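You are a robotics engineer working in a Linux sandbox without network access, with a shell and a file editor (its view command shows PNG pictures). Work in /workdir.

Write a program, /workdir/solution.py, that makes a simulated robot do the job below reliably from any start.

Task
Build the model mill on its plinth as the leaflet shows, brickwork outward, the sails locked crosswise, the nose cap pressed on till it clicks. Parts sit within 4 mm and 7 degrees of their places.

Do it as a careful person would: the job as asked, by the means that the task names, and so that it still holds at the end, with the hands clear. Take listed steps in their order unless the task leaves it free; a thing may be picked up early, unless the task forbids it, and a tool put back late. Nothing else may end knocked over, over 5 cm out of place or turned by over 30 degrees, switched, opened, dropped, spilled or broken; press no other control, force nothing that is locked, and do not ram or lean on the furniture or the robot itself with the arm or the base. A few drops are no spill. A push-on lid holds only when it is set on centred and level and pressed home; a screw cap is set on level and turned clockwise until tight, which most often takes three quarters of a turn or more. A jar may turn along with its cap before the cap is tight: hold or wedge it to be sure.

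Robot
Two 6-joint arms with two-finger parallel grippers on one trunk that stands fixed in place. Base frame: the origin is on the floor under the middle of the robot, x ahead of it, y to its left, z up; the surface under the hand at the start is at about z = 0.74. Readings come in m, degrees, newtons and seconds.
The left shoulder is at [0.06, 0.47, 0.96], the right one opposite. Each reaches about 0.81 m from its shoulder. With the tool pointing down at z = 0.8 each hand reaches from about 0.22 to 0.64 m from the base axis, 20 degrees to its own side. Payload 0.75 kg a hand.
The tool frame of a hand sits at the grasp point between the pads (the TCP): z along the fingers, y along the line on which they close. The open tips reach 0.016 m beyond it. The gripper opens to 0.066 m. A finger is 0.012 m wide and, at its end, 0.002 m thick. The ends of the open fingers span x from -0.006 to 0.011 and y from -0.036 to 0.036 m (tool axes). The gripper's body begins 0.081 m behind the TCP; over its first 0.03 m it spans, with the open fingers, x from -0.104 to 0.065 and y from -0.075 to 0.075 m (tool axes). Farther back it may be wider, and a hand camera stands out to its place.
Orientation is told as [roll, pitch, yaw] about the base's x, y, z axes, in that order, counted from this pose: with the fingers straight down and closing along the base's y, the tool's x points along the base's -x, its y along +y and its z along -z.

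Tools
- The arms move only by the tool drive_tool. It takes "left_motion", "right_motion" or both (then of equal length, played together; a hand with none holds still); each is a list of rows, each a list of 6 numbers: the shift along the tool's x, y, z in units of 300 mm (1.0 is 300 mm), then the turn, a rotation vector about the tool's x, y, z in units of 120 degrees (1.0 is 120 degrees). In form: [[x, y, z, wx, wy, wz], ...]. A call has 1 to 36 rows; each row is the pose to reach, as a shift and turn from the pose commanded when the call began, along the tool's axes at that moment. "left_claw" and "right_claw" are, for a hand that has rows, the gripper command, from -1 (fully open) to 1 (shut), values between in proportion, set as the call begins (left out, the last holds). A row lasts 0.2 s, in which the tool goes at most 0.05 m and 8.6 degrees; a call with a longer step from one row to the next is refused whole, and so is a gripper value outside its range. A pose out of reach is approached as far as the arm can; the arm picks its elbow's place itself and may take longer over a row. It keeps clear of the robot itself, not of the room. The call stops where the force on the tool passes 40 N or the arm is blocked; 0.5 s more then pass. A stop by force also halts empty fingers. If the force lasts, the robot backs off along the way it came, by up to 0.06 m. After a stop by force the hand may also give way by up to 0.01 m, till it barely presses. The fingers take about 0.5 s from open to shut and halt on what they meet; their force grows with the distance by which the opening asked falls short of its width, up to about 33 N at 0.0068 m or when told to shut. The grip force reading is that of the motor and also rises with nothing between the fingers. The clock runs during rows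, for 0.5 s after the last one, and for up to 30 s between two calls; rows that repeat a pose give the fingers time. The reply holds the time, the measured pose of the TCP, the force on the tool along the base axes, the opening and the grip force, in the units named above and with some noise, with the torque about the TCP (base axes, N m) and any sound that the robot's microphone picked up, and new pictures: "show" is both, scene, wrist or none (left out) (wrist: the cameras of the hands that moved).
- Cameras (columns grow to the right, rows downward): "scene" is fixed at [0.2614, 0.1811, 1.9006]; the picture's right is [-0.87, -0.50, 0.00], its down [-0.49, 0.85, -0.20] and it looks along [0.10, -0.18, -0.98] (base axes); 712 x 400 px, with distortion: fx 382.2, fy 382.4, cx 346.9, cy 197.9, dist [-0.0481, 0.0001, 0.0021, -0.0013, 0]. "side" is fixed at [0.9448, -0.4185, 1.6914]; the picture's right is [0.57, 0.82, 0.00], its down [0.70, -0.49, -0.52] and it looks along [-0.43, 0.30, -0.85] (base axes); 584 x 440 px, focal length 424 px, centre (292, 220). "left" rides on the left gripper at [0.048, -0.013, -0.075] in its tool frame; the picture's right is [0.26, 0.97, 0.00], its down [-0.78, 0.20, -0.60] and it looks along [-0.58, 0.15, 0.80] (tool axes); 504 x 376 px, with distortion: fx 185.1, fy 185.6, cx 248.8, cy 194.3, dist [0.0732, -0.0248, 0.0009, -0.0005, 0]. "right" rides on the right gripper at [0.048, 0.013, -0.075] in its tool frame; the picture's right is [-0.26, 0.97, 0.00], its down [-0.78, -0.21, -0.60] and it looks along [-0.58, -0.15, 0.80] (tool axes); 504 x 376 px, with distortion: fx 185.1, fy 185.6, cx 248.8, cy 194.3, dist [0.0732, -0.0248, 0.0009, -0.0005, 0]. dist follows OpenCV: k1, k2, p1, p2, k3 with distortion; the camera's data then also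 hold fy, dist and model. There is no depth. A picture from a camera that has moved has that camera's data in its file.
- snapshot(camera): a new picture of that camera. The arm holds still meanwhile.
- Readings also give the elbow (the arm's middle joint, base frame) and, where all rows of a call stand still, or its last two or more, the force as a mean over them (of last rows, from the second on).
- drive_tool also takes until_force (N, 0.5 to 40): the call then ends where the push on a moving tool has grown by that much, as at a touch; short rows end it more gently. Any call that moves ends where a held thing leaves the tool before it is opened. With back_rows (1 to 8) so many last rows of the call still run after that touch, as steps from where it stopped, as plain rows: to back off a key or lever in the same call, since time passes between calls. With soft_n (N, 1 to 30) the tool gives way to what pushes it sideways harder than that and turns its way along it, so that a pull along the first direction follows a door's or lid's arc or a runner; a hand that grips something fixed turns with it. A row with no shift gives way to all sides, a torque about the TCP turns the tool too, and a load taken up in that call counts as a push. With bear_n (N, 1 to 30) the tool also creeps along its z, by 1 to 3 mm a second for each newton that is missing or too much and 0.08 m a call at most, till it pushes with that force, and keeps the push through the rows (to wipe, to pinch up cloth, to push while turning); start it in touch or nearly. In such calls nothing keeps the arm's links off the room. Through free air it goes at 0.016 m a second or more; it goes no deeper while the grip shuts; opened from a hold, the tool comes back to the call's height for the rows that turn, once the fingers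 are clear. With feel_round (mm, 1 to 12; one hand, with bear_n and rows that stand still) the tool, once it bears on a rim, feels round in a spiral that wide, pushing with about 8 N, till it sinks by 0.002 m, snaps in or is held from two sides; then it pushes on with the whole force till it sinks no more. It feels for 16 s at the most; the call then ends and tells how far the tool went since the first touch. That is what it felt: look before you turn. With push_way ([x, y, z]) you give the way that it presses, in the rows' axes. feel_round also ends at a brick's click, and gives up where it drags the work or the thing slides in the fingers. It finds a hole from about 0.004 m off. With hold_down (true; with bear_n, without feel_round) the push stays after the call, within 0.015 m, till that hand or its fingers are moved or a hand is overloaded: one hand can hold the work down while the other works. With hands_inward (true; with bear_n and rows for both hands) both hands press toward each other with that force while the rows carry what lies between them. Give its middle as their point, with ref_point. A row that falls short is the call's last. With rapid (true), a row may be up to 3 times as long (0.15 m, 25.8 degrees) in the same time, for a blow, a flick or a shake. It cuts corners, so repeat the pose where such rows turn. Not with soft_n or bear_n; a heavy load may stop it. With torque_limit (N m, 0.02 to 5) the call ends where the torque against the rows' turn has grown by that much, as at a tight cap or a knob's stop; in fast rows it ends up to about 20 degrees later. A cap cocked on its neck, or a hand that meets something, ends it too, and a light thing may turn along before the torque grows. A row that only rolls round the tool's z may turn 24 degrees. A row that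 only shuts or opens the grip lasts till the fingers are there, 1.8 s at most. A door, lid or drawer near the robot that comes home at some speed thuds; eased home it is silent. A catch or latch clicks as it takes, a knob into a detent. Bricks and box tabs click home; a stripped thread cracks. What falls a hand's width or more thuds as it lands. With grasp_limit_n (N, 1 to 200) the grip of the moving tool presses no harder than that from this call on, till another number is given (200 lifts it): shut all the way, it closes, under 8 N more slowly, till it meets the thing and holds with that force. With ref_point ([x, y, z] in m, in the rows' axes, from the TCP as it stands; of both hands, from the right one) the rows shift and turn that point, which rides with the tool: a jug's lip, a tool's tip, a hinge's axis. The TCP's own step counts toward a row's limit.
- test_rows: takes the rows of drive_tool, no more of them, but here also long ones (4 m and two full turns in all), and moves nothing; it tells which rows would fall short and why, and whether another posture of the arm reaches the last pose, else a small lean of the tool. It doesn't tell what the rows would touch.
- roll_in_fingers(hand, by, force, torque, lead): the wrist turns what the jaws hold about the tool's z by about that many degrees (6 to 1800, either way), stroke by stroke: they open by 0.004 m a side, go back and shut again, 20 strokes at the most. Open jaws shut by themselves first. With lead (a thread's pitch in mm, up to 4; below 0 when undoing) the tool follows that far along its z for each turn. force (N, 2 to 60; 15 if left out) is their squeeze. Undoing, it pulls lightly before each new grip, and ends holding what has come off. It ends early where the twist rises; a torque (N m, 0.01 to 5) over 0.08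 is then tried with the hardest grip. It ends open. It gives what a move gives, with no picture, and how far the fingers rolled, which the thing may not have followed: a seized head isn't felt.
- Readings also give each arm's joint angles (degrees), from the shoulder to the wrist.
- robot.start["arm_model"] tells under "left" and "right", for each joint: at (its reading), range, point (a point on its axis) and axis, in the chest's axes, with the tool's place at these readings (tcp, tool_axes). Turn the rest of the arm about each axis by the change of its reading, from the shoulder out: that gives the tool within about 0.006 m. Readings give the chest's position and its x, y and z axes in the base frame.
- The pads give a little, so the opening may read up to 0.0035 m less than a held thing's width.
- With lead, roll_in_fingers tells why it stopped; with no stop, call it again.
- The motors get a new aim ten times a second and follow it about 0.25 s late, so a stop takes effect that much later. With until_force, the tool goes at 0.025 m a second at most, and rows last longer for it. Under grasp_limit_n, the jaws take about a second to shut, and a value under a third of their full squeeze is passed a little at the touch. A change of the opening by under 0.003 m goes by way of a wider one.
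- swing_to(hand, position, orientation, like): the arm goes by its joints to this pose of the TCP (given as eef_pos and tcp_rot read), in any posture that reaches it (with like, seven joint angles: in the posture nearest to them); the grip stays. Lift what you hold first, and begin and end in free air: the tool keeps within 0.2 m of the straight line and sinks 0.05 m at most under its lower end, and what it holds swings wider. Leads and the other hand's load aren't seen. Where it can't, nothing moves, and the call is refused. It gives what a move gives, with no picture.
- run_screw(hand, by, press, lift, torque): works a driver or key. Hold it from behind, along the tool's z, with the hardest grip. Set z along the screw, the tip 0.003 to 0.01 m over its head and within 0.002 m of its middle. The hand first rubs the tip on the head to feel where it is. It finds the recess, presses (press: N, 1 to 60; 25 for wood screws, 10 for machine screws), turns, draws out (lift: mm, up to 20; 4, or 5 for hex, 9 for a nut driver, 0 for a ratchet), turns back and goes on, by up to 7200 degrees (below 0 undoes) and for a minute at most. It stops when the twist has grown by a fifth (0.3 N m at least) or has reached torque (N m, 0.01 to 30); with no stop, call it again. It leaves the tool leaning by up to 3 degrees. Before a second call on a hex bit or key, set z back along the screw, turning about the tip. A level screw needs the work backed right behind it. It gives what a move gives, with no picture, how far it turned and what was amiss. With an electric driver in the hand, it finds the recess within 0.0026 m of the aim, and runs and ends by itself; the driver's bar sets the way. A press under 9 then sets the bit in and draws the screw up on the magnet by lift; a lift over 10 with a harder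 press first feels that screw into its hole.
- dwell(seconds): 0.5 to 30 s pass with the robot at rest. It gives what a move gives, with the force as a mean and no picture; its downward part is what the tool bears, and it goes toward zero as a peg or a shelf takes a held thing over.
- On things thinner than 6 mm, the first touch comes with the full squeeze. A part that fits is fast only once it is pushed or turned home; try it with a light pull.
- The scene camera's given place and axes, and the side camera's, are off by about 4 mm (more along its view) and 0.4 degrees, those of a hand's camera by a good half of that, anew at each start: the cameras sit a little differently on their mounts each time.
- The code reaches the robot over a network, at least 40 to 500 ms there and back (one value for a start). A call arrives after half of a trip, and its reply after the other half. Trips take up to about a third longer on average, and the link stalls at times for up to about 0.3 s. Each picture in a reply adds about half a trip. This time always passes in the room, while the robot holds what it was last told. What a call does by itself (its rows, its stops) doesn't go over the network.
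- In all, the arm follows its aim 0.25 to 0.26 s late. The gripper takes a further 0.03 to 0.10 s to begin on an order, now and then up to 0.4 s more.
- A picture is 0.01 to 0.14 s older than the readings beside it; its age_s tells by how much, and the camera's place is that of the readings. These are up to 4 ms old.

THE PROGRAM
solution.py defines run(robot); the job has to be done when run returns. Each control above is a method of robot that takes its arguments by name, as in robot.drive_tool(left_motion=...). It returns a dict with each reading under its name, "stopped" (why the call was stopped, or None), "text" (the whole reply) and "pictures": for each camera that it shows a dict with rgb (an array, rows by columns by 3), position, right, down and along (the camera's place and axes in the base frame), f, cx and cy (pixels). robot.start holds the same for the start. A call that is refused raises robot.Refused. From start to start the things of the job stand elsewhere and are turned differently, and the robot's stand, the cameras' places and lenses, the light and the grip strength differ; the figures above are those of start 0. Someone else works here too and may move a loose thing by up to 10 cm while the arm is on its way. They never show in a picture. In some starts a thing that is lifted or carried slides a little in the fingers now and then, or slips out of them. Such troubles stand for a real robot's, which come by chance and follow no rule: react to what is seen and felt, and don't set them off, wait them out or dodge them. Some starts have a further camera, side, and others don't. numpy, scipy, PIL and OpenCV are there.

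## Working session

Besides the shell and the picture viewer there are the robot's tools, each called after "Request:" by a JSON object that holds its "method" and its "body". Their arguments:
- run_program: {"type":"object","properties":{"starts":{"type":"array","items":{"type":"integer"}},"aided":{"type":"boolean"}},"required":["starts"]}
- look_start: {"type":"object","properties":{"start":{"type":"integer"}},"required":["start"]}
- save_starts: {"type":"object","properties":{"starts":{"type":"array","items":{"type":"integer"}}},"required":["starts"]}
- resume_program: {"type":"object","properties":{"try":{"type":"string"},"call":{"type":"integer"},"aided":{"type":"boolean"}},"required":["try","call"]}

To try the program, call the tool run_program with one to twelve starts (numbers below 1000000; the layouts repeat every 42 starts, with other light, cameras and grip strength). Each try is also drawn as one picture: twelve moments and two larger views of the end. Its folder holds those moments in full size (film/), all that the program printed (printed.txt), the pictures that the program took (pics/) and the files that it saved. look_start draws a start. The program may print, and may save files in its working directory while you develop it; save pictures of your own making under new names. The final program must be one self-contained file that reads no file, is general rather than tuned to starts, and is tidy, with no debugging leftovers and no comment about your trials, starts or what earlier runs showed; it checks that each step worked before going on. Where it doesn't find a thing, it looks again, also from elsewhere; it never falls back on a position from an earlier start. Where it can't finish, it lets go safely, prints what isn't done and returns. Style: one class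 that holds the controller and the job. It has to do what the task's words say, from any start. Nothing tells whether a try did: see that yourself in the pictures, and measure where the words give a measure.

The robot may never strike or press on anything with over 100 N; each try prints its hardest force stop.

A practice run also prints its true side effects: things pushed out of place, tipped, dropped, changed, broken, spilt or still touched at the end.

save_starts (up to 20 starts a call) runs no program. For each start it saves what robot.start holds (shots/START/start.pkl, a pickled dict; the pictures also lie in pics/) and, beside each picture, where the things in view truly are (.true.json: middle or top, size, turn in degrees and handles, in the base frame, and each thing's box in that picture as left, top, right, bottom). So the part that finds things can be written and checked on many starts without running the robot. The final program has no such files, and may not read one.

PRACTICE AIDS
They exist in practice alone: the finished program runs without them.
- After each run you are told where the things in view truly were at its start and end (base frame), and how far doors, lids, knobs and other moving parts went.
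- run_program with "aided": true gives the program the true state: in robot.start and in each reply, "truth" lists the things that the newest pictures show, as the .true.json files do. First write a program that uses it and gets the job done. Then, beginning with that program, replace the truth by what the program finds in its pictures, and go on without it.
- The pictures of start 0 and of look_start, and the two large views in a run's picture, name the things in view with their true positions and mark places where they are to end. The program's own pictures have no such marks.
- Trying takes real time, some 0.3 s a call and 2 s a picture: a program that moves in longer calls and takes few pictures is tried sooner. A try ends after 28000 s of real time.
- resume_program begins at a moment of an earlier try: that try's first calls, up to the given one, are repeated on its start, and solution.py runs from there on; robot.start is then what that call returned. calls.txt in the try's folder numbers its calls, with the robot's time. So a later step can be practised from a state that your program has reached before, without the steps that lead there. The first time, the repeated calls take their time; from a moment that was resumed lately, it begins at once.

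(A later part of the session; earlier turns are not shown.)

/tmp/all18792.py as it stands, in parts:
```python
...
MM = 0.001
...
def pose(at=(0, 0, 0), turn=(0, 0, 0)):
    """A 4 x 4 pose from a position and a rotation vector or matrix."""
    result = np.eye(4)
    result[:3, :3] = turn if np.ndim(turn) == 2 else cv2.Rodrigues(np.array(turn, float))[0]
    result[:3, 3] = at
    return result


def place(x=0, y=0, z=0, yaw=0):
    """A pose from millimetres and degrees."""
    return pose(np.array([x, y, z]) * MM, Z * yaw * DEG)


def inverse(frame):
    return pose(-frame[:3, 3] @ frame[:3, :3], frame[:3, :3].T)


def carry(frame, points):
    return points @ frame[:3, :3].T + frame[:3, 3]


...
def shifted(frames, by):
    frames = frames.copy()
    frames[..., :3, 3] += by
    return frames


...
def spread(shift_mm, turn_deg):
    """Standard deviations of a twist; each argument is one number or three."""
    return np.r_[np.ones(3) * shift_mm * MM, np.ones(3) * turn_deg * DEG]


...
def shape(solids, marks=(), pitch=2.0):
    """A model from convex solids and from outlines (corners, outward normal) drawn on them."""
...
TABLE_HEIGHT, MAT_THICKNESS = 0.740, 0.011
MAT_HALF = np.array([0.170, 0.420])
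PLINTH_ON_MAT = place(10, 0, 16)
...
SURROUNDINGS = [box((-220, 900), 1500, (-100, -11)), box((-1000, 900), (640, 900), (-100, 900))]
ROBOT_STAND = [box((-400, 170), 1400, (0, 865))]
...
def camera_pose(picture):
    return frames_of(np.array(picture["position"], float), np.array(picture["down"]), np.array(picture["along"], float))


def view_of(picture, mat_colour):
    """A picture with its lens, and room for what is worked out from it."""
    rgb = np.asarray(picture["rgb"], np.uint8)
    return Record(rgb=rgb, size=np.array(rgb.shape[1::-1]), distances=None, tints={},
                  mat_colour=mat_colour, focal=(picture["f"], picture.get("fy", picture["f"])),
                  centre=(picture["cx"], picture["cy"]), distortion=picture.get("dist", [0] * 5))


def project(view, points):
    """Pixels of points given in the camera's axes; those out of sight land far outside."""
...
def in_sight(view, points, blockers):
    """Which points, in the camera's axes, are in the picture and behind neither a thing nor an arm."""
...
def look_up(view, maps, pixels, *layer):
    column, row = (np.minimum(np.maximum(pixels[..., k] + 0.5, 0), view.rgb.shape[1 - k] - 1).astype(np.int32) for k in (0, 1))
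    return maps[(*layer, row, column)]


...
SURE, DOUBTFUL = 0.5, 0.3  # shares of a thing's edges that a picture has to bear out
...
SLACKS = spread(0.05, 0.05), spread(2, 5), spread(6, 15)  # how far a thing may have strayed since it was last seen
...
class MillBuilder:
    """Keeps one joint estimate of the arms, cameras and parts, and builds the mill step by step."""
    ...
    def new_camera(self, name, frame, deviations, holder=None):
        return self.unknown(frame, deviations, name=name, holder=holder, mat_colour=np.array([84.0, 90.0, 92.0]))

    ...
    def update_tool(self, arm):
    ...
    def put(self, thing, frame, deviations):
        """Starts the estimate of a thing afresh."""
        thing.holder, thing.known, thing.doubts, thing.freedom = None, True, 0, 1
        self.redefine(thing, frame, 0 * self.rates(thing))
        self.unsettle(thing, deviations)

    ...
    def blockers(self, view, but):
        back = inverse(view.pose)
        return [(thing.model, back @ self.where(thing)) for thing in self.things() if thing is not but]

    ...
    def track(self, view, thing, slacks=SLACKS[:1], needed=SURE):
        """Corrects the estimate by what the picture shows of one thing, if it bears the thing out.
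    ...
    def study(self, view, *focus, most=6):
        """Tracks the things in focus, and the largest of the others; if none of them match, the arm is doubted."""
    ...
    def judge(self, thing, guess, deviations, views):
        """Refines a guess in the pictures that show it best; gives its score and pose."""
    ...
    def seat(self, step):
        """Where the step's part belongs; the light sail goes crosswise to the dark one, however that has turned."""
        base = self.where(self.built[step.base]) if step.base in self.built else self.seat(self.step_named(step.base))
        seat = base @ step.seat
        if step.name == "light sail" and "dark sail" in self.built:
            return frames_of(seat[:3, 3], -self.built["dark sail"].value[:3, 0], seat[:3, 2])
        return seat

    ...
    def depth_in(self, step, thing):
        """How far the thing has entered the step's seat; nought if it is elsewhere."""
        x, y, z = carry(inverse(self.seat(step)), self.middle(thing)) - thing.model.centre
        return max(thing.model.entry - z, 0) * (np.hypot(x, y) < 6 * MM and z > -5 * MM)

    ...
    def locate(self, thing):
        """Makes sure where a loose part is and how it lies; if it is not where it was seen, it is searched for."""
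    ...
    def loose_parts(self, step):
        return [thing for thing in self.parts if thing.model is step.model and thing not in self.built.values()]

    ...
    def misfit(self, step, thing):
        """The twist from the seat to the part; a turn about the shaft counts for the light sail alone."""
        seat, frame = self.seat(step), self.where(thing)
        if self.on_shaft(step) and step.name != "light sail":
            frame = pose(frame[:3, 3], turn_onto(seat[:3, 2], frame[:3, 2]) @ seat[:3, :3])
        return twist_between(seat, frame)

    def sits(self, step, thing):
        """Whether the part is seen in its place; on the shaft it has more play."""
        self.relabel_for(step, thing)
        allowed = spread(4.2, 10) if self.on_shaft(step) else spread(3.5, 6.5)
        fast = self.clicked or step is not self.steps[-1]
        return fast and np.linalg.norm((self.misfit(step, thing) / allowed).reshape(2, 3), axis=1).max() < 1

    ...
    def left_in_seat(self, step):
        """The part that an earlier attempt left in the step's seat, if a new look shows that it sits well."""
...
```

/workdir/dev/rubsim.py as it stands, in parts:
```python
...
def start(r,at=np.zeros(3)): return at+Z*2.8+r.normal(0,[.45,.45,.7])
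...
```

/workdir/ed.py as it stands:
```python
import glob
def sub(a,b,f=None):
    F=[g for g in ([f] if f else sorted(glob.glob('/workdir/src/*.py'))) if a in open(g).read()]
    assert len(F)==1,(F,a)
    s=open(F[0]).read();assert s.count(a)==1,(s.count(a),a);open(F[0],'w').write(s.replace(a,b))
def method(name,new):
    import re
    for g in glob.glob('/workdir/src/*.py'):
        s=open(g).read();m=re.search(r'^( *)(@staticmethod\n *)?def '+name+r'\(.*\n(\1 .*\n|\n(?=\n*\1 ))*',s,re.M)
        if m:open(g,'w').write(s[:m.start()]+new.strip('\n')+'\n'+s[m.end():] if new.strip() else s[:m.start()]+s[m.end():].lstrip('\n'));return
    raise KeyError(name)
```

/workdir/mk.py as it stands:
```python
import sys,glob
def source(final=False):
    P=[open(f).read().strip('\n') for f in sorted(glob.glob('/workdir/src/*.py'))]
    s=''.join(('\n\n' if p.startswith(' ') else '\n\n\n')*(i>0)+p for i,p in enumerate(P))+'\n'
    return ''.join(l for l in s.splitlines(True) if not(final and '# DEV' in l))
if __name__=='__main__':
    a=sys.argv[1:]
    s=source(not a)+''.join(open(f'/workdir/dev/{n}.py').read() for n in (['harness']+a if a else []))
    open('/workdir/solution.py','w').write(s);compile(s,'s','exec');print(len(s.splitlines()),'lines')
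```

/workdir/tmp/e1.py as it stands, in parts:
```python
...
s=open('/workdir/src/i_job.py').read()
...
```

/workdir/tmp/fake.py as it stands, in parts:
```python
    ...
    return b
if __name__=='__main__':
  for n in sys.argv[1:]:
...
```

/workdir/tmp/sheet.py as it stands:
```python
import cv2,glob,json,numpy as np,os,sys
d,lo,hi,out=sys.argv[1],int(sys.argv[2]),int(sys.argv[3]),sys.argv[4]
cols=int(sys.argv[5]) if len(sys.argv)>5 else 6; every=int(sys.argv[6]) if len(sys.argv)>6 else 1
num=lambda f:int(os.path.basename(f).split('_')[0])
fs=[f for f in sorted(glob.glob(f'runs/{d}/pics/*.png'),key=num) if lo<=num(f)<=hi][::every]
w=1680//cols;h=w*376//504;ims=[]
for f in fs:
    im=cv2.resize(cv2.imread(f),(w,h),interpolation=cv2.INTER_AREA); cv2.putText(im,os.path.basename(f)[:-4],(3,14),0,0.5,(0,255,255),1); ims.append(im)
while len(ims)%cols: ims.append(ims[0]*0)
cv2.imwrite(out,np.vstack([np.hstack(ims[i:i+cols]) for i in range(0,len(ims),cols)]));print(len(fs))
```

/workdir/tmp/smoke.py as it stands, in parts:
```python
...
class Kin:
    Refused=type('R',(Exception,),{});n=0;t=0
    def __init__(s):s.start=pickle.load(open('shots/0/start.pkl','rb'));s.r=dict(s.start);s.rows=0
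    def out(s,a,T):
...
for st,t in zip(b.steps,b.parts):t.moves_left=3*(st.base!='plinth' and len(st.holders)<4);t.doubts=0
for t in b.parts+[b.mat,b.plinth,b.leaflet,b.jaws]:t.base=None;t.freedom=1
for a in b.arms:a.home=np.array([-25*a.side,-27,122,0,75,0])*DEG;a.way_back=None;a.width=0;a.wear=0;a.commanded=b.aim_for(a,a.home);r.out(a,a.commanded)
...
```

View /workdir/tmp/ends037.png

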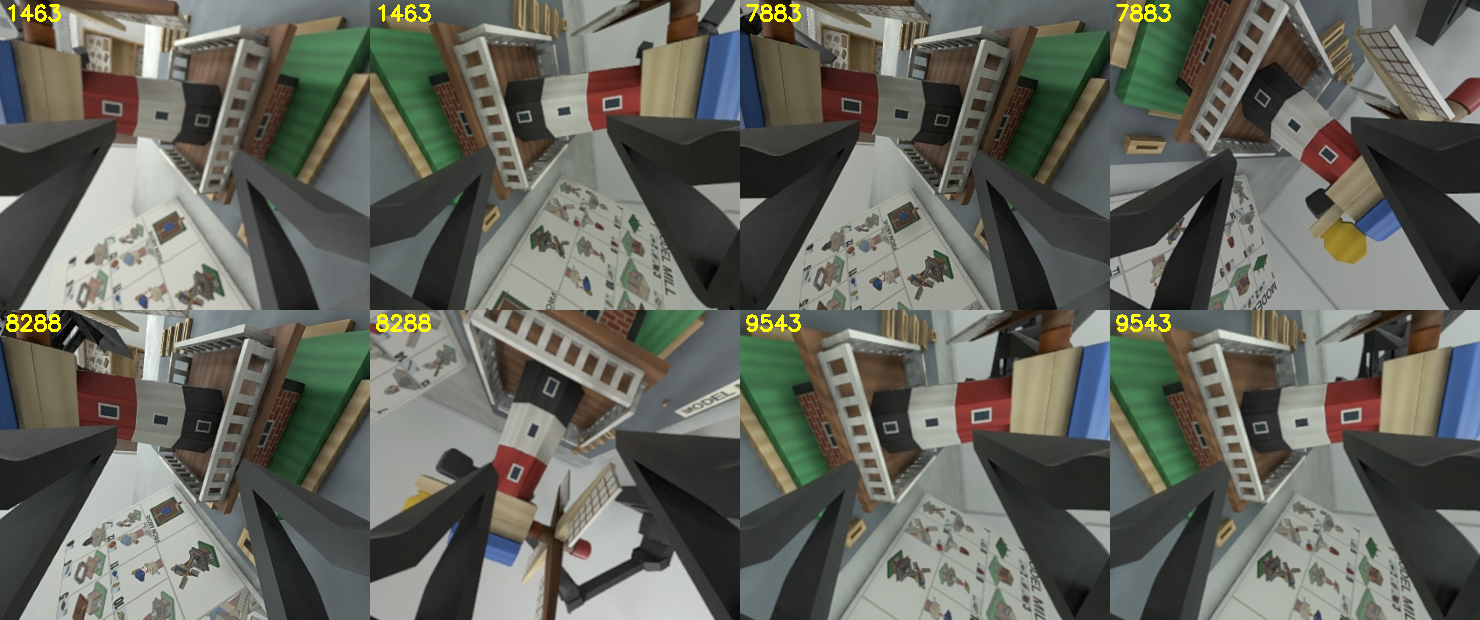

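```bash
cd /workdir && python3 tmp/sheet.py 037_start4668 560 626 tmp/b.png 6; python3 - <<'E'
import cv2,glob
f=sorted(glob.glob('/workdir/runs/037_start7883/film/*.png'))[-1]
i=cv2.imread(f);cv2.imwrite('/workdir/tmp/c.png',cv2.resize(i,None,fx=2,fy=2,interpolation=cv2.INTER_CUBIC))
E
awk '$2>900 && $2<1160' runs/037_start4668/calls.txt | awk '{printf "%s:%s:%s ", $1,$2,substr($4,1,2)}'; ls dev tmp/*.py | tr '\n' ' '
```

```text
27
428:900.7:dr 429:908.4:dr 430:908.8:sn 431:911.0:dr 432:911.5:sn 433:913.6:dr 434:914.0:sn 435:915.8:dr 436:917.7:dr 437:919.8:dr 438:920.3:sn 439:927.5:dr 440:931.2:dr 441:932.6:dr 442:938.0:dr 443:938.4:sn 444:939.4:sn 445:943.8:dr 446:945.4:dr 447:947.0:dr 448:948.6:dr 449:949.0:sn 450:949.9:sn 451:952.0:dr 452:953.5:dr 453:955.1:dr 454:956.8:dr 455:964.2:dr 456:964.6:sn 457:967.1:dr 458:967.6:sn 459:969.5:dr 460:971.3:dr 461:973.7:dr 462:974.2:sn 463:975.2:sn 464:983.0:dr 465:988.2:dr 466:992.8:dr 467:997.6:dr 468:998.0:sn 469:1000.2:dr 470:1000.6:sn 471:1002.7:dr 472:1003.3:sn 473:1005.2:dr 474:1006.6:dr 475:1008.6:dr 476:1010.5:dr 477:1011.0:sn 478:1015.3:dr 479:1017.9:dr 480:1021.7:dr 481:1022.2:sn 482:1026.5:dr 483:1028.7:dr 484:1029.1:sn 485:1032.4:dr 486:1037.9:dr 487:1042.5:dr 488:1047.5:dr 489:1048.0:sn 490:1050.1:dr 491:1051.8:dr 492:1052.2:sn 493:1054.5:dr 494:1056.0:dr 495:1056.5:sn 496:1058.4:dr 497:1060.1:dr 498:1061.4:dr 499:1063.0:dr 500:1064.3:dr 501:1066.7:dr 502:1067.2:sn 503:1071.8:dr 504:1073.3:dr 505:1076.4:dr 506:1076.9:sn 507:1078.0:sn 508:1080.0:dr 509:1080.4:sn 510:1081.3:sn 511:1083.3:dr 512:1084.9:dr 513:1092.3:dr 514:1092.8:sn 515:1095.5:dr 516:1095.9:sn 517:1098.0:dr 518:1099.4:dr 519:1101.9:dr 520:1102.3:sn 521:1103.4:sn 522:1105.3:dr 523:1111.1:dr 524:1112.9:dr 525:1113.3:sn 526:1115.5:dr 527:1115.9:sn 528:1118.1:dr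 529:1118.6:sn 530:1120.5:dr 531:1121.6:dr 532:1123.5:dr 533:1125.6:dr 534:1126.0:sn 535:1131.0:dr 536:1136.4:dr 537:1140.0:dr 538:1141.7:dr 539:1145.8:dr 540:1146.2:sn 541:1147.5:sn 542:1149.6:dr 543:1150.1:sn 544:1151.1:sn 545:1155.2:dr tmp/alltxt.py tmp/an.py tmp/an2.py tmp/an3.py tmp/an4.py tmp/br.py tmp/cg.py tmp/chk.py tmp/col.py tmp/creep.py tmp/dbg1.py tmp/dbg2.py tmp/dbg3.py tmp/dbg4.py tmp/door.py tmp/e.py tmp/e1.py tmp/e2.py tmp/e3.py tmp/e4.py tmp/e5.py tmp/ed1.py tmp/ed2.py tmp/ed3.py tmp/ed4.py tmp/ed5.py tmp/edit1.py tmp/edit2.py tmp/edit3.py tmp/edit4.py tmp/edit5.py tmp/edit6.py tmp/edit7.py tmp/edit8.py tmp/endst.py tmp/errs.py tmp/errs2.py tmp/f.py tmp/fake.py tmp/fan.py tmp/fan2.py tmp/fan3.py tmp/fandim.py tmp/final034.py tmp/final037.py tmp/first.py tmp/fm.py tmp/foot.py tmp/fr1.py tmp/fr2.py tmp/fr3.py tmp/fs.py tmp/gh.py tmp/h.py tmp/handpic.py tmp/hd.py tmp/ho.py tmp/ho2.py tmp/innov.py tmp/j.py tmp/l.py tmp/lay.py tmp/lean.py tmp/lens.py tmp/lint.py tmp/ln.py tmp/lst.py tmp/n.py tmp/nr.py tmp/nud.py tmp/nud2.py tmp/nud3.py tmp/nud4.py tmp/nud5.py tmp/ortho.py tmp/p.py tmp/pl.py tmp/pl2.py tmp/pm.py tmp/pm2.py tmp/prof_search.py tmp/q.py tmp/q1.py tmp/rd.py tmp/rel.py tmp/ro.py tmp/ro2.py tmp/ro3.py tmp/roof1.py tmp/roof2.py tmp/roof3.py tmp/roof5.py tmp/roof6.py tmp/roof7.py tmp/roof8.py tmp/rp.py tmp/s1.py tmp/s2.py tmp/s3.py tmp/s4.py tmp/sharp.py tmp/sheet.py tmp/smoke.py tmp/sq.py tmp/stops.py tmp/t.py tmp/ta.py tmp/texts.py tmp/tr.py tmp/walls.py tmp/ws.py  dev: __pycache__ a_old.py arm.py ba.py ba0.py c.py c_old.py calls.py devcls.py dims.json dims.py dump.py ends.py exp_fan.py exp_first.py exp_full.py exp_half.py exp_noise.py exp_roof.py exp_survey.py exp_tab.py exp_true.py expl.py fing.py gates.py harness.py kin.py lasts.py lg.sh m.py off.py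 rubsim.py show.py st.sh stat.py state0095.pkl txt.py z.py 
```

View /workdir/tmp/b.png

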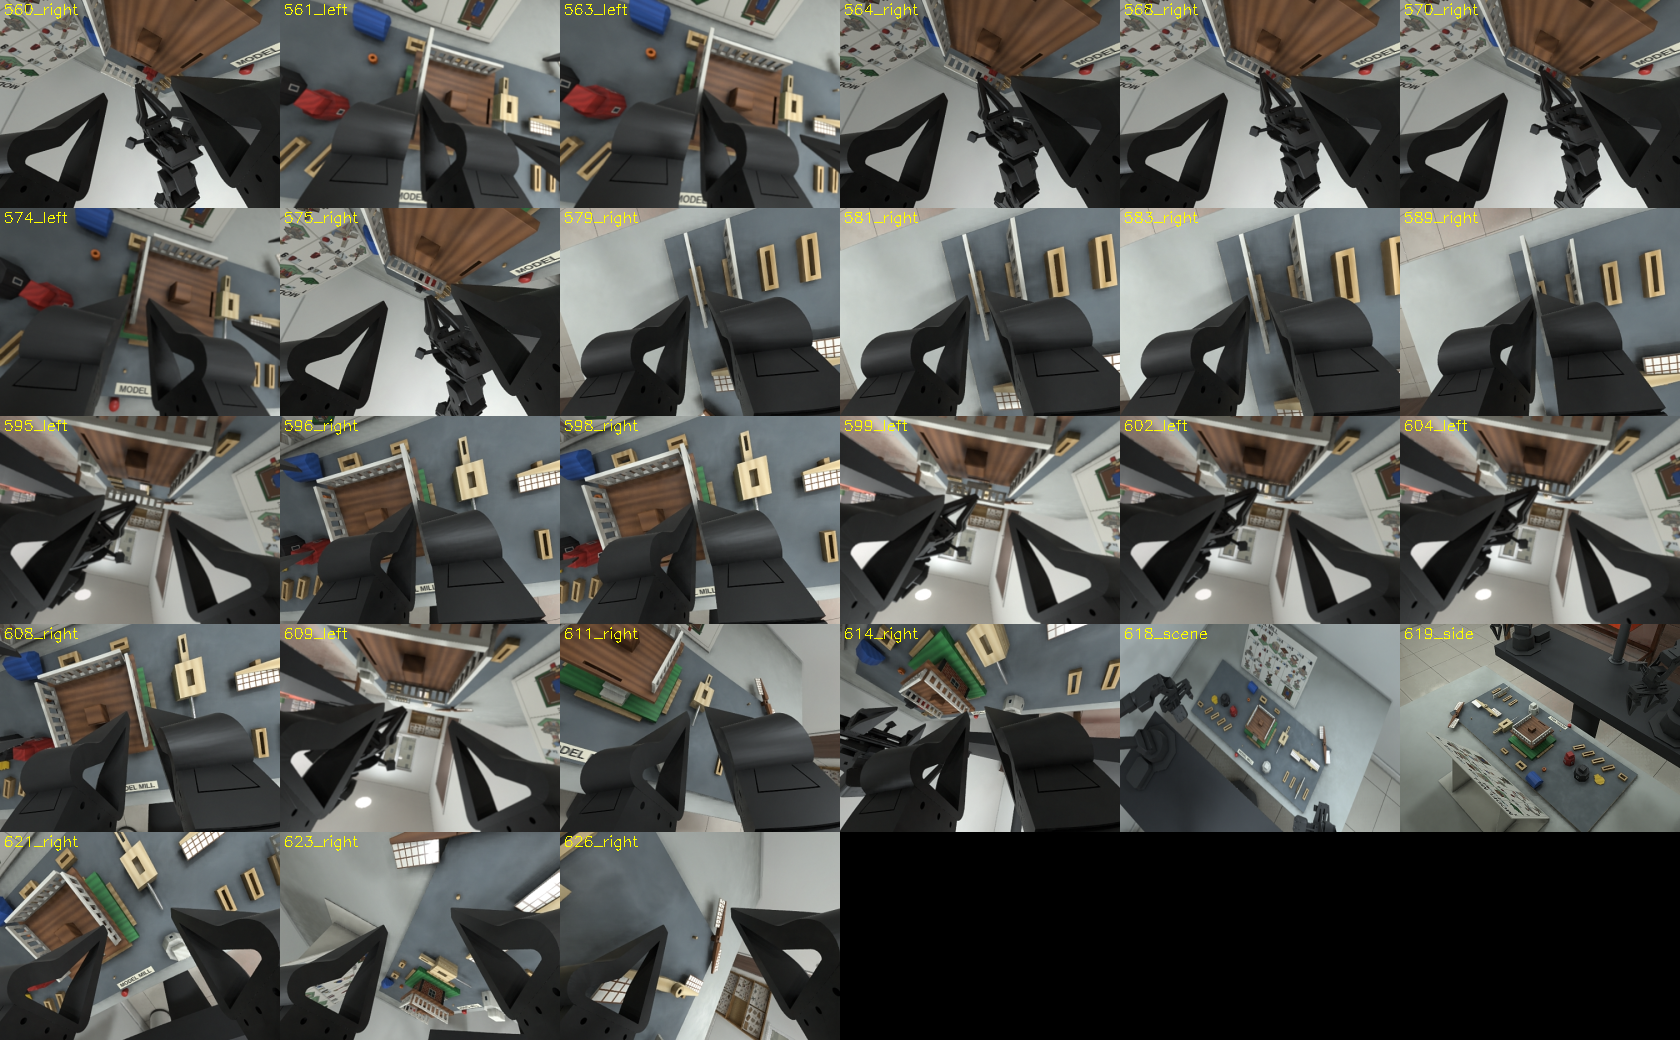

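View /workdir/tmp/c.png

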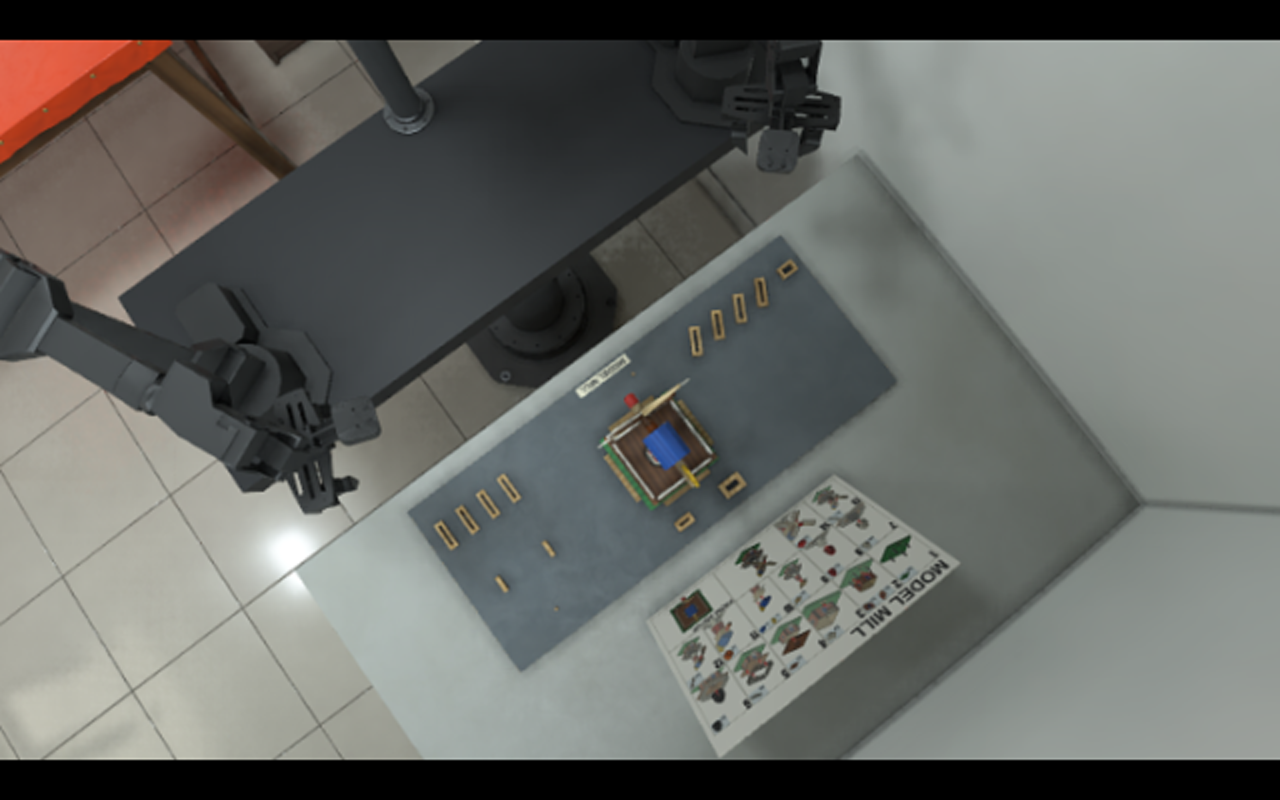

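```bash
cd /workdir && cat dev/off.py; cat runs/037_start4668/pics/621_right.json; ls runs/037_start4668/pics/ | grep -E "^(000|618|619|611|614)"; grep -n "def view_of" -A22 src/c_pictures.py; grep -n "def camera_pose" -A4 src/*.py; grep -n "^PLINTH_ON_MAT" src/*.py; grep -n "def kit" -A40 src/b_models.py
```

```text
import os,sys
os.environ['OFFLINE']='1';os.environ['OMP_NUM_THREADS']='1';os.environ['OPENBLAS_NUM_THREADS']='1'
sys.path.insert(0,'/workdir');import mk
_fn=f'/tmp/all{os.getpid()}.py';_s=mk.source()+open('/workdir/dev/harness.py').read();open(_fn,'w').write(_s);exec(compile(_s,_fn,'exec'))
def use(n): exec(compile(open(f'/workdir/dev/{n}.py').read(),f'/workdir/dev/{n}.py','exec'),globals());return globals()
def free_survey(cls,d,upto=999):
    b=cls(Replay(d));R=b.robot;done=set();b.views=[]
    while R.i+1<len(R.L) and R.n<upto:
        k,kw,r=R.L[R.i+1]
        if k!='snapshot':b.note(getattr(R,k)());continue
        c=[c for c in b.cameras+[a.camera for a in b.arms] if c.name==kw['camera']][0]
        if c.holder and c not in done:done.add(c);b.calibrate_camera(c.holder)
        elif not b.mat.known:b.find_mat();b.find_leaflet([b.look(c) for c in b.cameras])
        else:b.views.append(b.look(c))
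    return b
def _hook(t,e,tb):
    for f in traceback.extract_tb(tb)[-4:]:print(' ',f.name,f.lineno,f.line[:150])
    print(t.__name__,e)
sys.excepthook=_hook
{"position": [0.4466, -0.072, 0.9853], "right": [-0.5609, -0.8194, -0.1177], "down": [-0.8153, 0.5221, 0.2505], "along": [-0.1439, 0.2365, -0.9609], "f": 185.1, "cx": 248.8, "cy": 194.3, "fy": 185.6, "dist": [0.0732, -0.0248, 0.0009, -0.0005, 0], "model": "radial", "age_s": 0.022}000_left.json
000_left.png
000_right.json
000_right.png
000_scene.json
000_scene.png
000_side.json
000_side.png
611_right.json
611_right.png
614_right.json
614_right.png
618_scene.json
618_scene.png
619_side.json
619_side.png
13:def view_of(picture, mat_colour):
14-    """A picture with its lens, and room for what is worked out from it."""
15-    rgb = np.asarray(picture["rgb"], np.uint8)
16-    return Record(rgb=rgb, size=np.array(rgb.shape[1::-1]), distances=None, tints={},
17-                  mat_colour=mat_colour, focal=(picture["f"], picture.get("fy", picture["f"])),
18-                  centre=(picture["cx"], picture["cy"]), distortion=picture.get("dist", [0] * 5))
19-
20-
21-def project(view, points):
22-    """Pixels of points given in the camera's axes; those out of sight land far outside."""
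23-    x, y = points[..., 0], points[..., 1]
24-    depth = np.maximum(points[..., 2], 0.2 * np.sqrt(x * x + y * y) + 1e-9)
25-    x, y = x / depth, y / depth
26-    k1, k2, p1, p2, _ = view.distortion
27-    square = np.minimum(x * x + y * y, 3.2)
28-    gain = 1 + square * (k1 + k2 * square) + 2 * (p1 * y + p2 * x)
29-    pixels = np.empty(points.shape[:-1] + (2,), points.dtype)
30-    pixels[..., 0] = (x * gain + p2 * square) * view.focal[0] + view.centre[0]
31-    pixels[..., 1] = (y * gain + p1 * square) * view.focal[1] + view.centre[1]
32-    return pixels
33-
34-
35-def in_picture(view, pixels, border=3):
src/c_pictures.py:9:def camera_pose(picture):
src/c_pictures.py-10-    return frames_of(np.array(picture["position"], float), np.array(picture["down"]), np.array(picture["along"], float))
src/c_pictures.py-11-
src/c_pictures.py-12-
src/c_pictures.py-13-def view_of(picture, mat_colour):
src/b_models.py:6:PLINTH_ON_MAT = place(10, 0, 16)
170:def kit():
171-    """The parts in the leaflet's order: name, model, what it sits on, its seat there, and its holders on the mat."""
172-    window_wall, railing = wall_model(20.4, (15, 37), door=False), railing_model()
173-    wall_holders = [place(-105, 170 + 50 * k, 12.4, yaw) for k in range(4) for yaw in (-30, 150)]
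174-    railing_holders = [place(-95, -250 - 45 * k, 9.7) for k in range(4)]
175-
176-    def on_shaft(x, yaw=0):
177-        return pose(np.array([x, 0, 22]) * MM, -Y * 90 * DEG) @ place(yaw=yaw)
178-
179-    return [
180-        *[(f"{side} window wall", window_wall, "plinth", place(yaw=yaw) @ place(y=-39), wall_holders)
181-          for side, yaw in (("back", 90), ("right", 0))],
182-        ("door wall", wall_model(21, (9.3, 42.2), door=True), "plinth", place(-39, yaw=-90), wall_holders),
183-        ("left window wall", window_wall, "plinth", place(y=39, yaw=180), wall_holders),
184-        ("doorstep", step_model(), "plinth", place(-58), [place(-105, 385, 12, yaw) for yaw in (0, 180)]),
185-        ("deck", deck_model(), "plinth", place(z=57.4), []),
186-        *[(f"{side} railing", railing, "deck", place(yaw=yaw) @ place(y=-59.1), railing_holders)
187-          for side, yaw in (("back", 90), ("left", 180), ("right", 0), ("front", 270))],
188-        ("wide storey", storey_model(58, "black"), "deck", place(), []),
189-        ("medium storey", storey_model(52, "white"), "wide storey", place(z=37), []),
190-        ("narrow storey", storey_model(46, "red"), "medium storey", place(z=37), []),
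191-        ("head", head_model(), "narrow storey", place(z=37), []),
192-        ("fantail", fantail_model(), "head", place(53.9, 0, 23), [place(135, -40, 11.2, 90)]),
193-        ("roof", roof_model(), "head", place(z=32), [place(135, 65, 12.3, 90)]),
194-        ("ring", ring_model(), "head", on_shaft(-28.4), []),
195-        ("dark sail", sail_model(-1, "brown", [42.6]), "head", on_shaft(-57.3, -45), []),
196-        ("light sail", sail_model(1, "beech", [25.9, 10.3]), "head", on_shaft(-57.3, 45), [place(30, -305, 16.1, 90)]),
197-        ("nose cap", cap_model(), "head", on_shaft(-75), []),
198-    ]
```

```bash
cd /workdir && cat > tmp/seatfind.py <<'E'
import sys;sys.path.insert(0,'/workdir/dev')
from off import *
import json,glob
def load(f):
    p=json.load(open(f[:-3]+'json'));p['rgb']=cv2.imread(f)[...,::-1].copy();return p
class R:
    Refused=type('R',(Exception,),{})
    def __init__(s):s.start=pickle.load(open('shots/0/start.pkl','rb'))
def setup(px,py,upto):
    b=MillBuilder(R());M=pose(np.array([px-.01,py,TABLE_HEIGHT+MAT_THICKNESS]))
    b.put(b.mat,M,spread(0,0));b.put(b.plinth,M@PLINTH_ON_MAT,spread(.3,.1))
    b.room = [(shape(SURROUNDINGS, pitch=500), M), (shape(ROBOT_STAND, pitch=500), np.eye(4))]
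    b.put(b.leaflet,M@place(250,0,-11),spread(0,0))
    for st,t in list(zip(b.steps,b.parts))[:upto]:
        b.put(t,b.seat(st),spread(.5,.5));b.built[st.name]=t;t.base=b.built[st.base]
    return b
def view(b,f):
    p=load(f);wrist='left' in f or 'right' in f
    c=b.new_camera('x',camera_pose(p),spread(8,2.5 if wrist else .5))
    for a in b.arms:b.update_tool(a)
    v=view_of(p,c.mat_colour);v.camera,v.pose,v.scores,v.reading,v.fingers,v.arms=c,c.value,{},None,[],np.zeros((0,4))
    if wrist:
        a=b.arms['right' in f];v.fingers=[(g,inverse(a.camera.value)@pose(Y*s*GAP/2)) for g,s in zip(b.fingers,(1,-1))]
    sp=carry(inverse(v.pose)@b.mat.value,np.c_[b.random.uniform(-MAT_HALF,MAT_HALF,(300,2)),np.zeros(300)]);sp=sp[in_sight(v,sp,b.blockers(v,b.mat))]
    if len(sp)>40:v.mat_colour=np.median(look_up(v,v.rgb,project(v,sp)),0)
    v.reg=b.track(v,b.plinth,SLACKS[:1]*8,needed=DOUBTFUL).score;b.study(v);return v
if __name__=='__main__':
    d='runs/037_start4668/pics/'
    for names,GAP in ((['611_right'],.017),(['614_right'],.017),(['618_scene'],.066),(['619_side'],.066),(['621_right'],.066),(['619_side','621_right'],.066),(['621_right','623_right'],.066),(['633_right'],.066),(['636_left'],.066),(['645_left'],.066),(['648_right'],.066)):
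        b=setup(.485,.045,8);V=[view(b,d+n+'.png') for n in names]
        print(names,[round(v.reg,2) for v in V],[(b.steps[k].name,round(b.judge(b.parts[k],b.seat(b.steps[k]),spread(1.5,1.5),V)[0],2)) for k in (8,9,10)])
E
python3 tmp/seatfind.py
```

```text
['611_right'] [np.float64(0.53)] [('right railing', np.float64(0.78)), ('front railing', np.float64(0.09)), ('wide storey', 0)]
['614_right'] [np.float64(0.68)] [('right railing', np.float64(0.82)), ('front railing', np.float64(0.32)), ('wide storey', 0)]
['618_scene'] [np.float64(0.76)] [('right railing', np.float64(0.84)), ('front railing', np.float64(0.1)), ('wide storey', 0)]
['619_side'] [np.float64(0.77)] [('right railing', np.float64(0.7)), ('front railing', np.float64(0.24)), ('wide storey', 0)]
['621_right'] [np.float64(0.82)] [('right railing', np.float64(0.67)), ('front railing', np.float64(0.21)), ('wide storey', 0)]
['619_side', '621_right'] [np.float64(0.77), np.float64(0.65)] [('right railing', np.float64(0.7)), ('front railing', np.float64(0.23)), ('wide storey', 0)]
['621_right', '623_right'] [np.float64(0.82), np.float64(0.67)] [('right railing', np.float64(0.77)), ('front railing', np.float64(0.29)), ('wide storey', 0)]
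['633_right'] [np.float64(0.94)] [('right railing', np.float64(0.74)), ('front railing', 0.0), ('wide storey', 0)]
['636_left'] [0.0] [('right railing', np.float64(0.42)), ('front railing', 0.0), ('wide storey', 0)]
['645_left'] [np.float64(0.63)] [('right railing', np.float64(0.57)), ('front railing', np.float64(0.2)), ('wide storey', 0)]
['648_right'] [0.0] [('right railing', 0.0), ('front railing', 0.0), ('wide storey', 0)]
```

```bash
cd /workdir && python3 - <<'E'
from ed import sub
sub("known=False, doubts=0, false_spots=[], base=None, freedom=1)","known=False, doubts=0, false_spots=[], left_at=None, base=None, freedom=1)")
sub("            arm.load, arm.wear = thing, 0\n","            arm.load, arm.wear, thing.left_at = thing, 0, None\n")
sub("""    def find(self, thing, views, needed, anywhere):
        \"\"\"Looks for a part in the pictures: in its holders, then all over the table.\"\"\"
""","""    def still_seated(self, thing, views):
        \"\"\"The score and pose of a part in the seat where it was let go; nought unless the pictures bear that out.\"\"\"
        score, frame = self.judge(thing, self.seat(thing.left_at), spread(1.5, 1.5), views) if thing.left_at else (0, None)
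        return (score + 0.1) * (score > SURE), frame

    def find(self, thing, views, needed, anywhere):
        \"\"\"Looks for a part in the pictures: in its holders and its seat, then all over the table.\"\"\"
""")
sub("if score > DOUBTFUL] + [(0, None)]","if score > DOUBTFUL] + [self.still_seated(thing, views)]")
sub("            choices = [(score + 0.1, frame) for score, frame in at_home]\n","            choices = [(score + 0.1, frame) for score, frame in at_home] + [self.still_seated(thing, views)]\n")
sub("""        if not (seen and self.sits(step, thing)):
""","""        if not (seen and self.sits(step, thing)):
            thing.left_at = step
""")
sub("""        for thing in self.loose_parts(step):
            if thing.known and not thing.holder and self.depth_in(step, thing):
""","""        for thing in self.loose_parts(step):
            if thing.left_at is step and not (thing.known and self.depth_in(step, thing)):
                self.locate(thing)
            if thing.known and not thing.holder and self.depth_in(step, thing):
""")
E
grep -n "class Record" -A8 src/*.py
cat > tmp/seat2.py <<'E'
import sys;sys.path.insert(0,'/workdir/tmp')
import seatfind
from seatfind import *
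d='runs/037_start4668/pics/'
def case(label,k,shift,known,names,left=True):
    b=setup(.485,.045,k);st,t=b.steps[k],b.parts[k]
    if k==8:b.put(b.parts[9],b.mat.value@b.parts[9].holders[2],spread(1,1))
    b.put(t,shifted(b.seat(st),np.array(shift)*MM),spread(1,1));t.known=known;t.left_at=st if left else None;b.failures=1
    used=[];it=itertools.cycle(names)
    def look(c,*f):
        n=next(it);used.append(n);seatfind.GAP=.017 if n[:3] in('611','614') else .066;return view(b,d+n+'.png')
    b.look=look;b.face=lambda *a,**k:True;b.go_home=b.set_gap=lambda *a,**k:None
    try:r=b.left_in_seat(st);r=r and r.name
    except Trouble as e:r=e
    print(label,'->',r,len(used),'pictures',np.round(b.misfit(st,t)/spread(1,1),1))
case('jumped',8,(0,-35,-5),True,['611_right','614_right'])
case('lost',8,(0,-35,-5),False,['618_scene','619_side','621_right','611_right','614_right','611_right','614_right'])
case('as before',8,(0,1,0),True,['611_right','614_right'],False)
case('empty seat',9,(-30,0,-5),True,['611_right','614_right','618_scene','619_side','621_right'])
E
timeout 400 python3 tmp/seat2.py; for d in runs/037_*; do stat -c '%y' $d/pics/000_scene.png $d/film.png | cut -c12-19 | tr '\n' ' '; echo $d; done | sort
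```

```text
src/a_geometry.py:17:class Record:
src/a_geometry.py-18-    """A bundle of named values."""
src/a_geometry.py-19-
src/a_geometry.py-20-    def __init__(self, **values):
src/a_geometry.py-21-        vars(self).update(values)
src/a_geometry.py-22-
src/a_geometry.py-23-
src/a_geometry.py-24-# ---------------------------------------------------------------- poses
src/a_geometry.py-25-
jumped -> right railing 4 pictures [-0.2  1.1  0.1  0.6 -1.  -0.6]
  locate 1964 self.search(thing)
  search 1710 for spots in [*self.likely_spots(thing, views, 3), last], everywhere:
  likely_spots 1566 seen = in_sight(Record(**{**vars(view), "fingers": []}), points.reshape(-1, 3), []).reshape(scale.shape)
  in_sight 562 along = unit(points) @ balls[:, :3].T
IndexError too many indices for array: array is 1-dimensional, but 2 were indexed
00:00:00 00:00:00 runs/037_start1463
00:00:00 00:00:00 runs/037_start2438
00:00:00 00:00:00 runs/037_start4055
00:00:00 00:00:00 runs/037_start4668
00:00:00 00:00:00 runs/037_start4824
00:00:00 00:00:00 runs/037_start5764
00:00:00 00:00:00 runs/037_start6716
00:00:00 00:00:00 runs/037_start7367
00:00:00 00:00:00 runs/037_start7883
00:00:00 00:00:00 runs/037_start8288
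00:00:00 00:00:00 runs/037_start8852
00:00:00 00:00:00 runs/037_start9543
```

```bash
cd /workdir && grep -n "def in_sight" -A22 src/c_pictures.py; grep -n "\.arms = " src/*.py
```

```text
55:def in_sight(view, points, blockers):
56-    """Which points, in the camera's axes, are in the picture and behind neither a thing nor an arm."""
57-    seen = in_picture(view, project(view, points)) & (points[:, 2] > 0.01)
58-    blockers = [*view.fingers, *blockers]
59-    balls = np.array([*((*carry(at, other.centre), other.radius) for other, at in blockers), *view.arms])
60-    along = unit(points) @ balls[:, :3].T
61-    nearest = np.clip(along, 0, np.linalg.norm(points, axis=1, keepdims=True))
62-    crossed = np.sum(balls[:, :3] ** 2, 1) + nearest * (nearest - 2 * along) < balls[:, 3] ** 2
63-    seen &= ~crossed[:, len(blockers):].any(1)
64-    for (other, at), near in zip(blockers, crossed.T):
65-        doubt = seen & near
66-        if doubt.any():
67-            seen[doubt] = ~hides(other, at, np.zeros(3), points[doubt])
68-    return seen
69-
70-
71-def visible_edges(view, model, frame, blockers=(), most=200):
72-    """Points on the model's edges that the camera sees; poses are in the camera's axes."""
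73-    sight = unit(inverse(frame)[:3, 3] - model.points)
74-    first, second = np.sum(model.first * sight, 1), np.sum(model.second * sight, 1)
75-    outline = (first > 0) != (second > 0)
76-    facing = np.minimum(first, second)
77-    chosen = np.nonzero(outline | (model.kind == SHARP) & (facing > 0.1) | (model.kind == DRAWN) & (facing > 0.25))[0]
src/e_estimate.py:26:        self.arms = [self.new_arm("left", 1), self.new_arm("right", -1)]
src/e_estimate.py:183:        view.arms = np.c_[carry(back, balls[:, :3]), balls[:, 3] - 4 * MM][balls[:, 3] > 30 * MM]
```

```bash
cd /workdir && sed -i 's/np.zeros((0,4))/np.array([[0,0,-5,.01]])/' tmp/seatfind.py && sed -i 's/:t.base=None;t.freedom=1/:t.base=None;t.freedom=1;t.left_at=None/' tmp/smoke.py && (timeout 300 python3 tmp/seat2.py > tmp/o1 2>&1 & timeout 200 python3 tmp/smoke.py sv31 > tmp/o2 2>&1; wait); cat tmp/o1; tail -n 2 tmp/o2; python3 mk.py && python3 tmp/lint.py; awk 'length>128' solution.py; grep -c DEV solution.py; diff tmp/final037.py solution.py
```

```text
jumped -> right railing 4 pictures [-0.2  1.1  0.1  0.6 -1.  -0.6]
lost -> right railing 7 pictures [-0.2 -0.1  1.1  0.1  0.2  0. ]
as before -> right railing 2 pictures [-0.1  0.1  0.9  0.3  0.4  0.3]
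empty seat -> the front railing was not found 12 pictures [340.4 -48.5 -64.9   0.6  -0.4  89.7]
[532 t1687 c55]  LEAN right 0.0 [0.0 0.0 0.0] [0.0 0.0 0.0] [0.0 0.0 0.0]
The mill is built.
2504 lines
unused def run
undefined set()
no attr set()
stored only set()
0
1000c1000
<                             known=False, doubts=0, false_spots=[], base=None, freedom=1)
---
>                             known=False, doubts=0, false_spots=[], left_at=None, base=None, freedom=1)
1108c1108
<             arm.load, arm.wear = thing, 0
---
>             arm.load, arm.wear, thing.left_at = thing, 0, None
1631a1632,1636
>     def still_seated(self, thing, views):
>         """The score and pose of a part in the seat where it was let go; nought unless the pictures bear that out."""
>         score, frame = self.judge(thing, self.seat(thing.left_at), spread(1.5, 1.5), views) if thing.left_at else (0, None)
>         return (score + 0.1) * (score > SURE), frame
> 
1633c1638
<         """Looks for a part in the pictures: in its holders, then all over the table."""
---
>         """Looks for a part in the pictures: in its holders and its seat, then all over the table."""
1635c1640
<         choices = [(score + 0.1, frame) for score, frame in choices if score > DOUBTFUL] + [(0, None)]
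---
>         choices = [(score + 0.1, frame) for score, frame in choices if score > DOUBTFUL] + [self.still_seated(thing, views)]
1939c1944
<             choices = [(score + 0.1, frame) for score, frame in at_home]
---
>             choices = [(score + 0.1, frame) for score, frame in at_home] + [self.still_seated(thing, views)]
2382a2388
>             thing.left_at = step
2461a2468,2469
>             if thing.left_at is step and not (thing.known and self.depth_in(step, thing)):
>                 self.locate(thing)
```

```bash
cd /workdir && rm -rf tmp/src_run038 && cp -r src tmp/src_run038 && cp solution.py tmp/final038.py && for s in 7774 9645 3779 3780 6255 5171 2716 3423; do ls -d runs/*_start$s 2>/dev/null; done; grep -n "open(\|pickle\|imwrite\|truth" solution.py; python3 -c "import solution; print(solution.run)"
```

```text
<function run at 0x7f237754f4c0>
```

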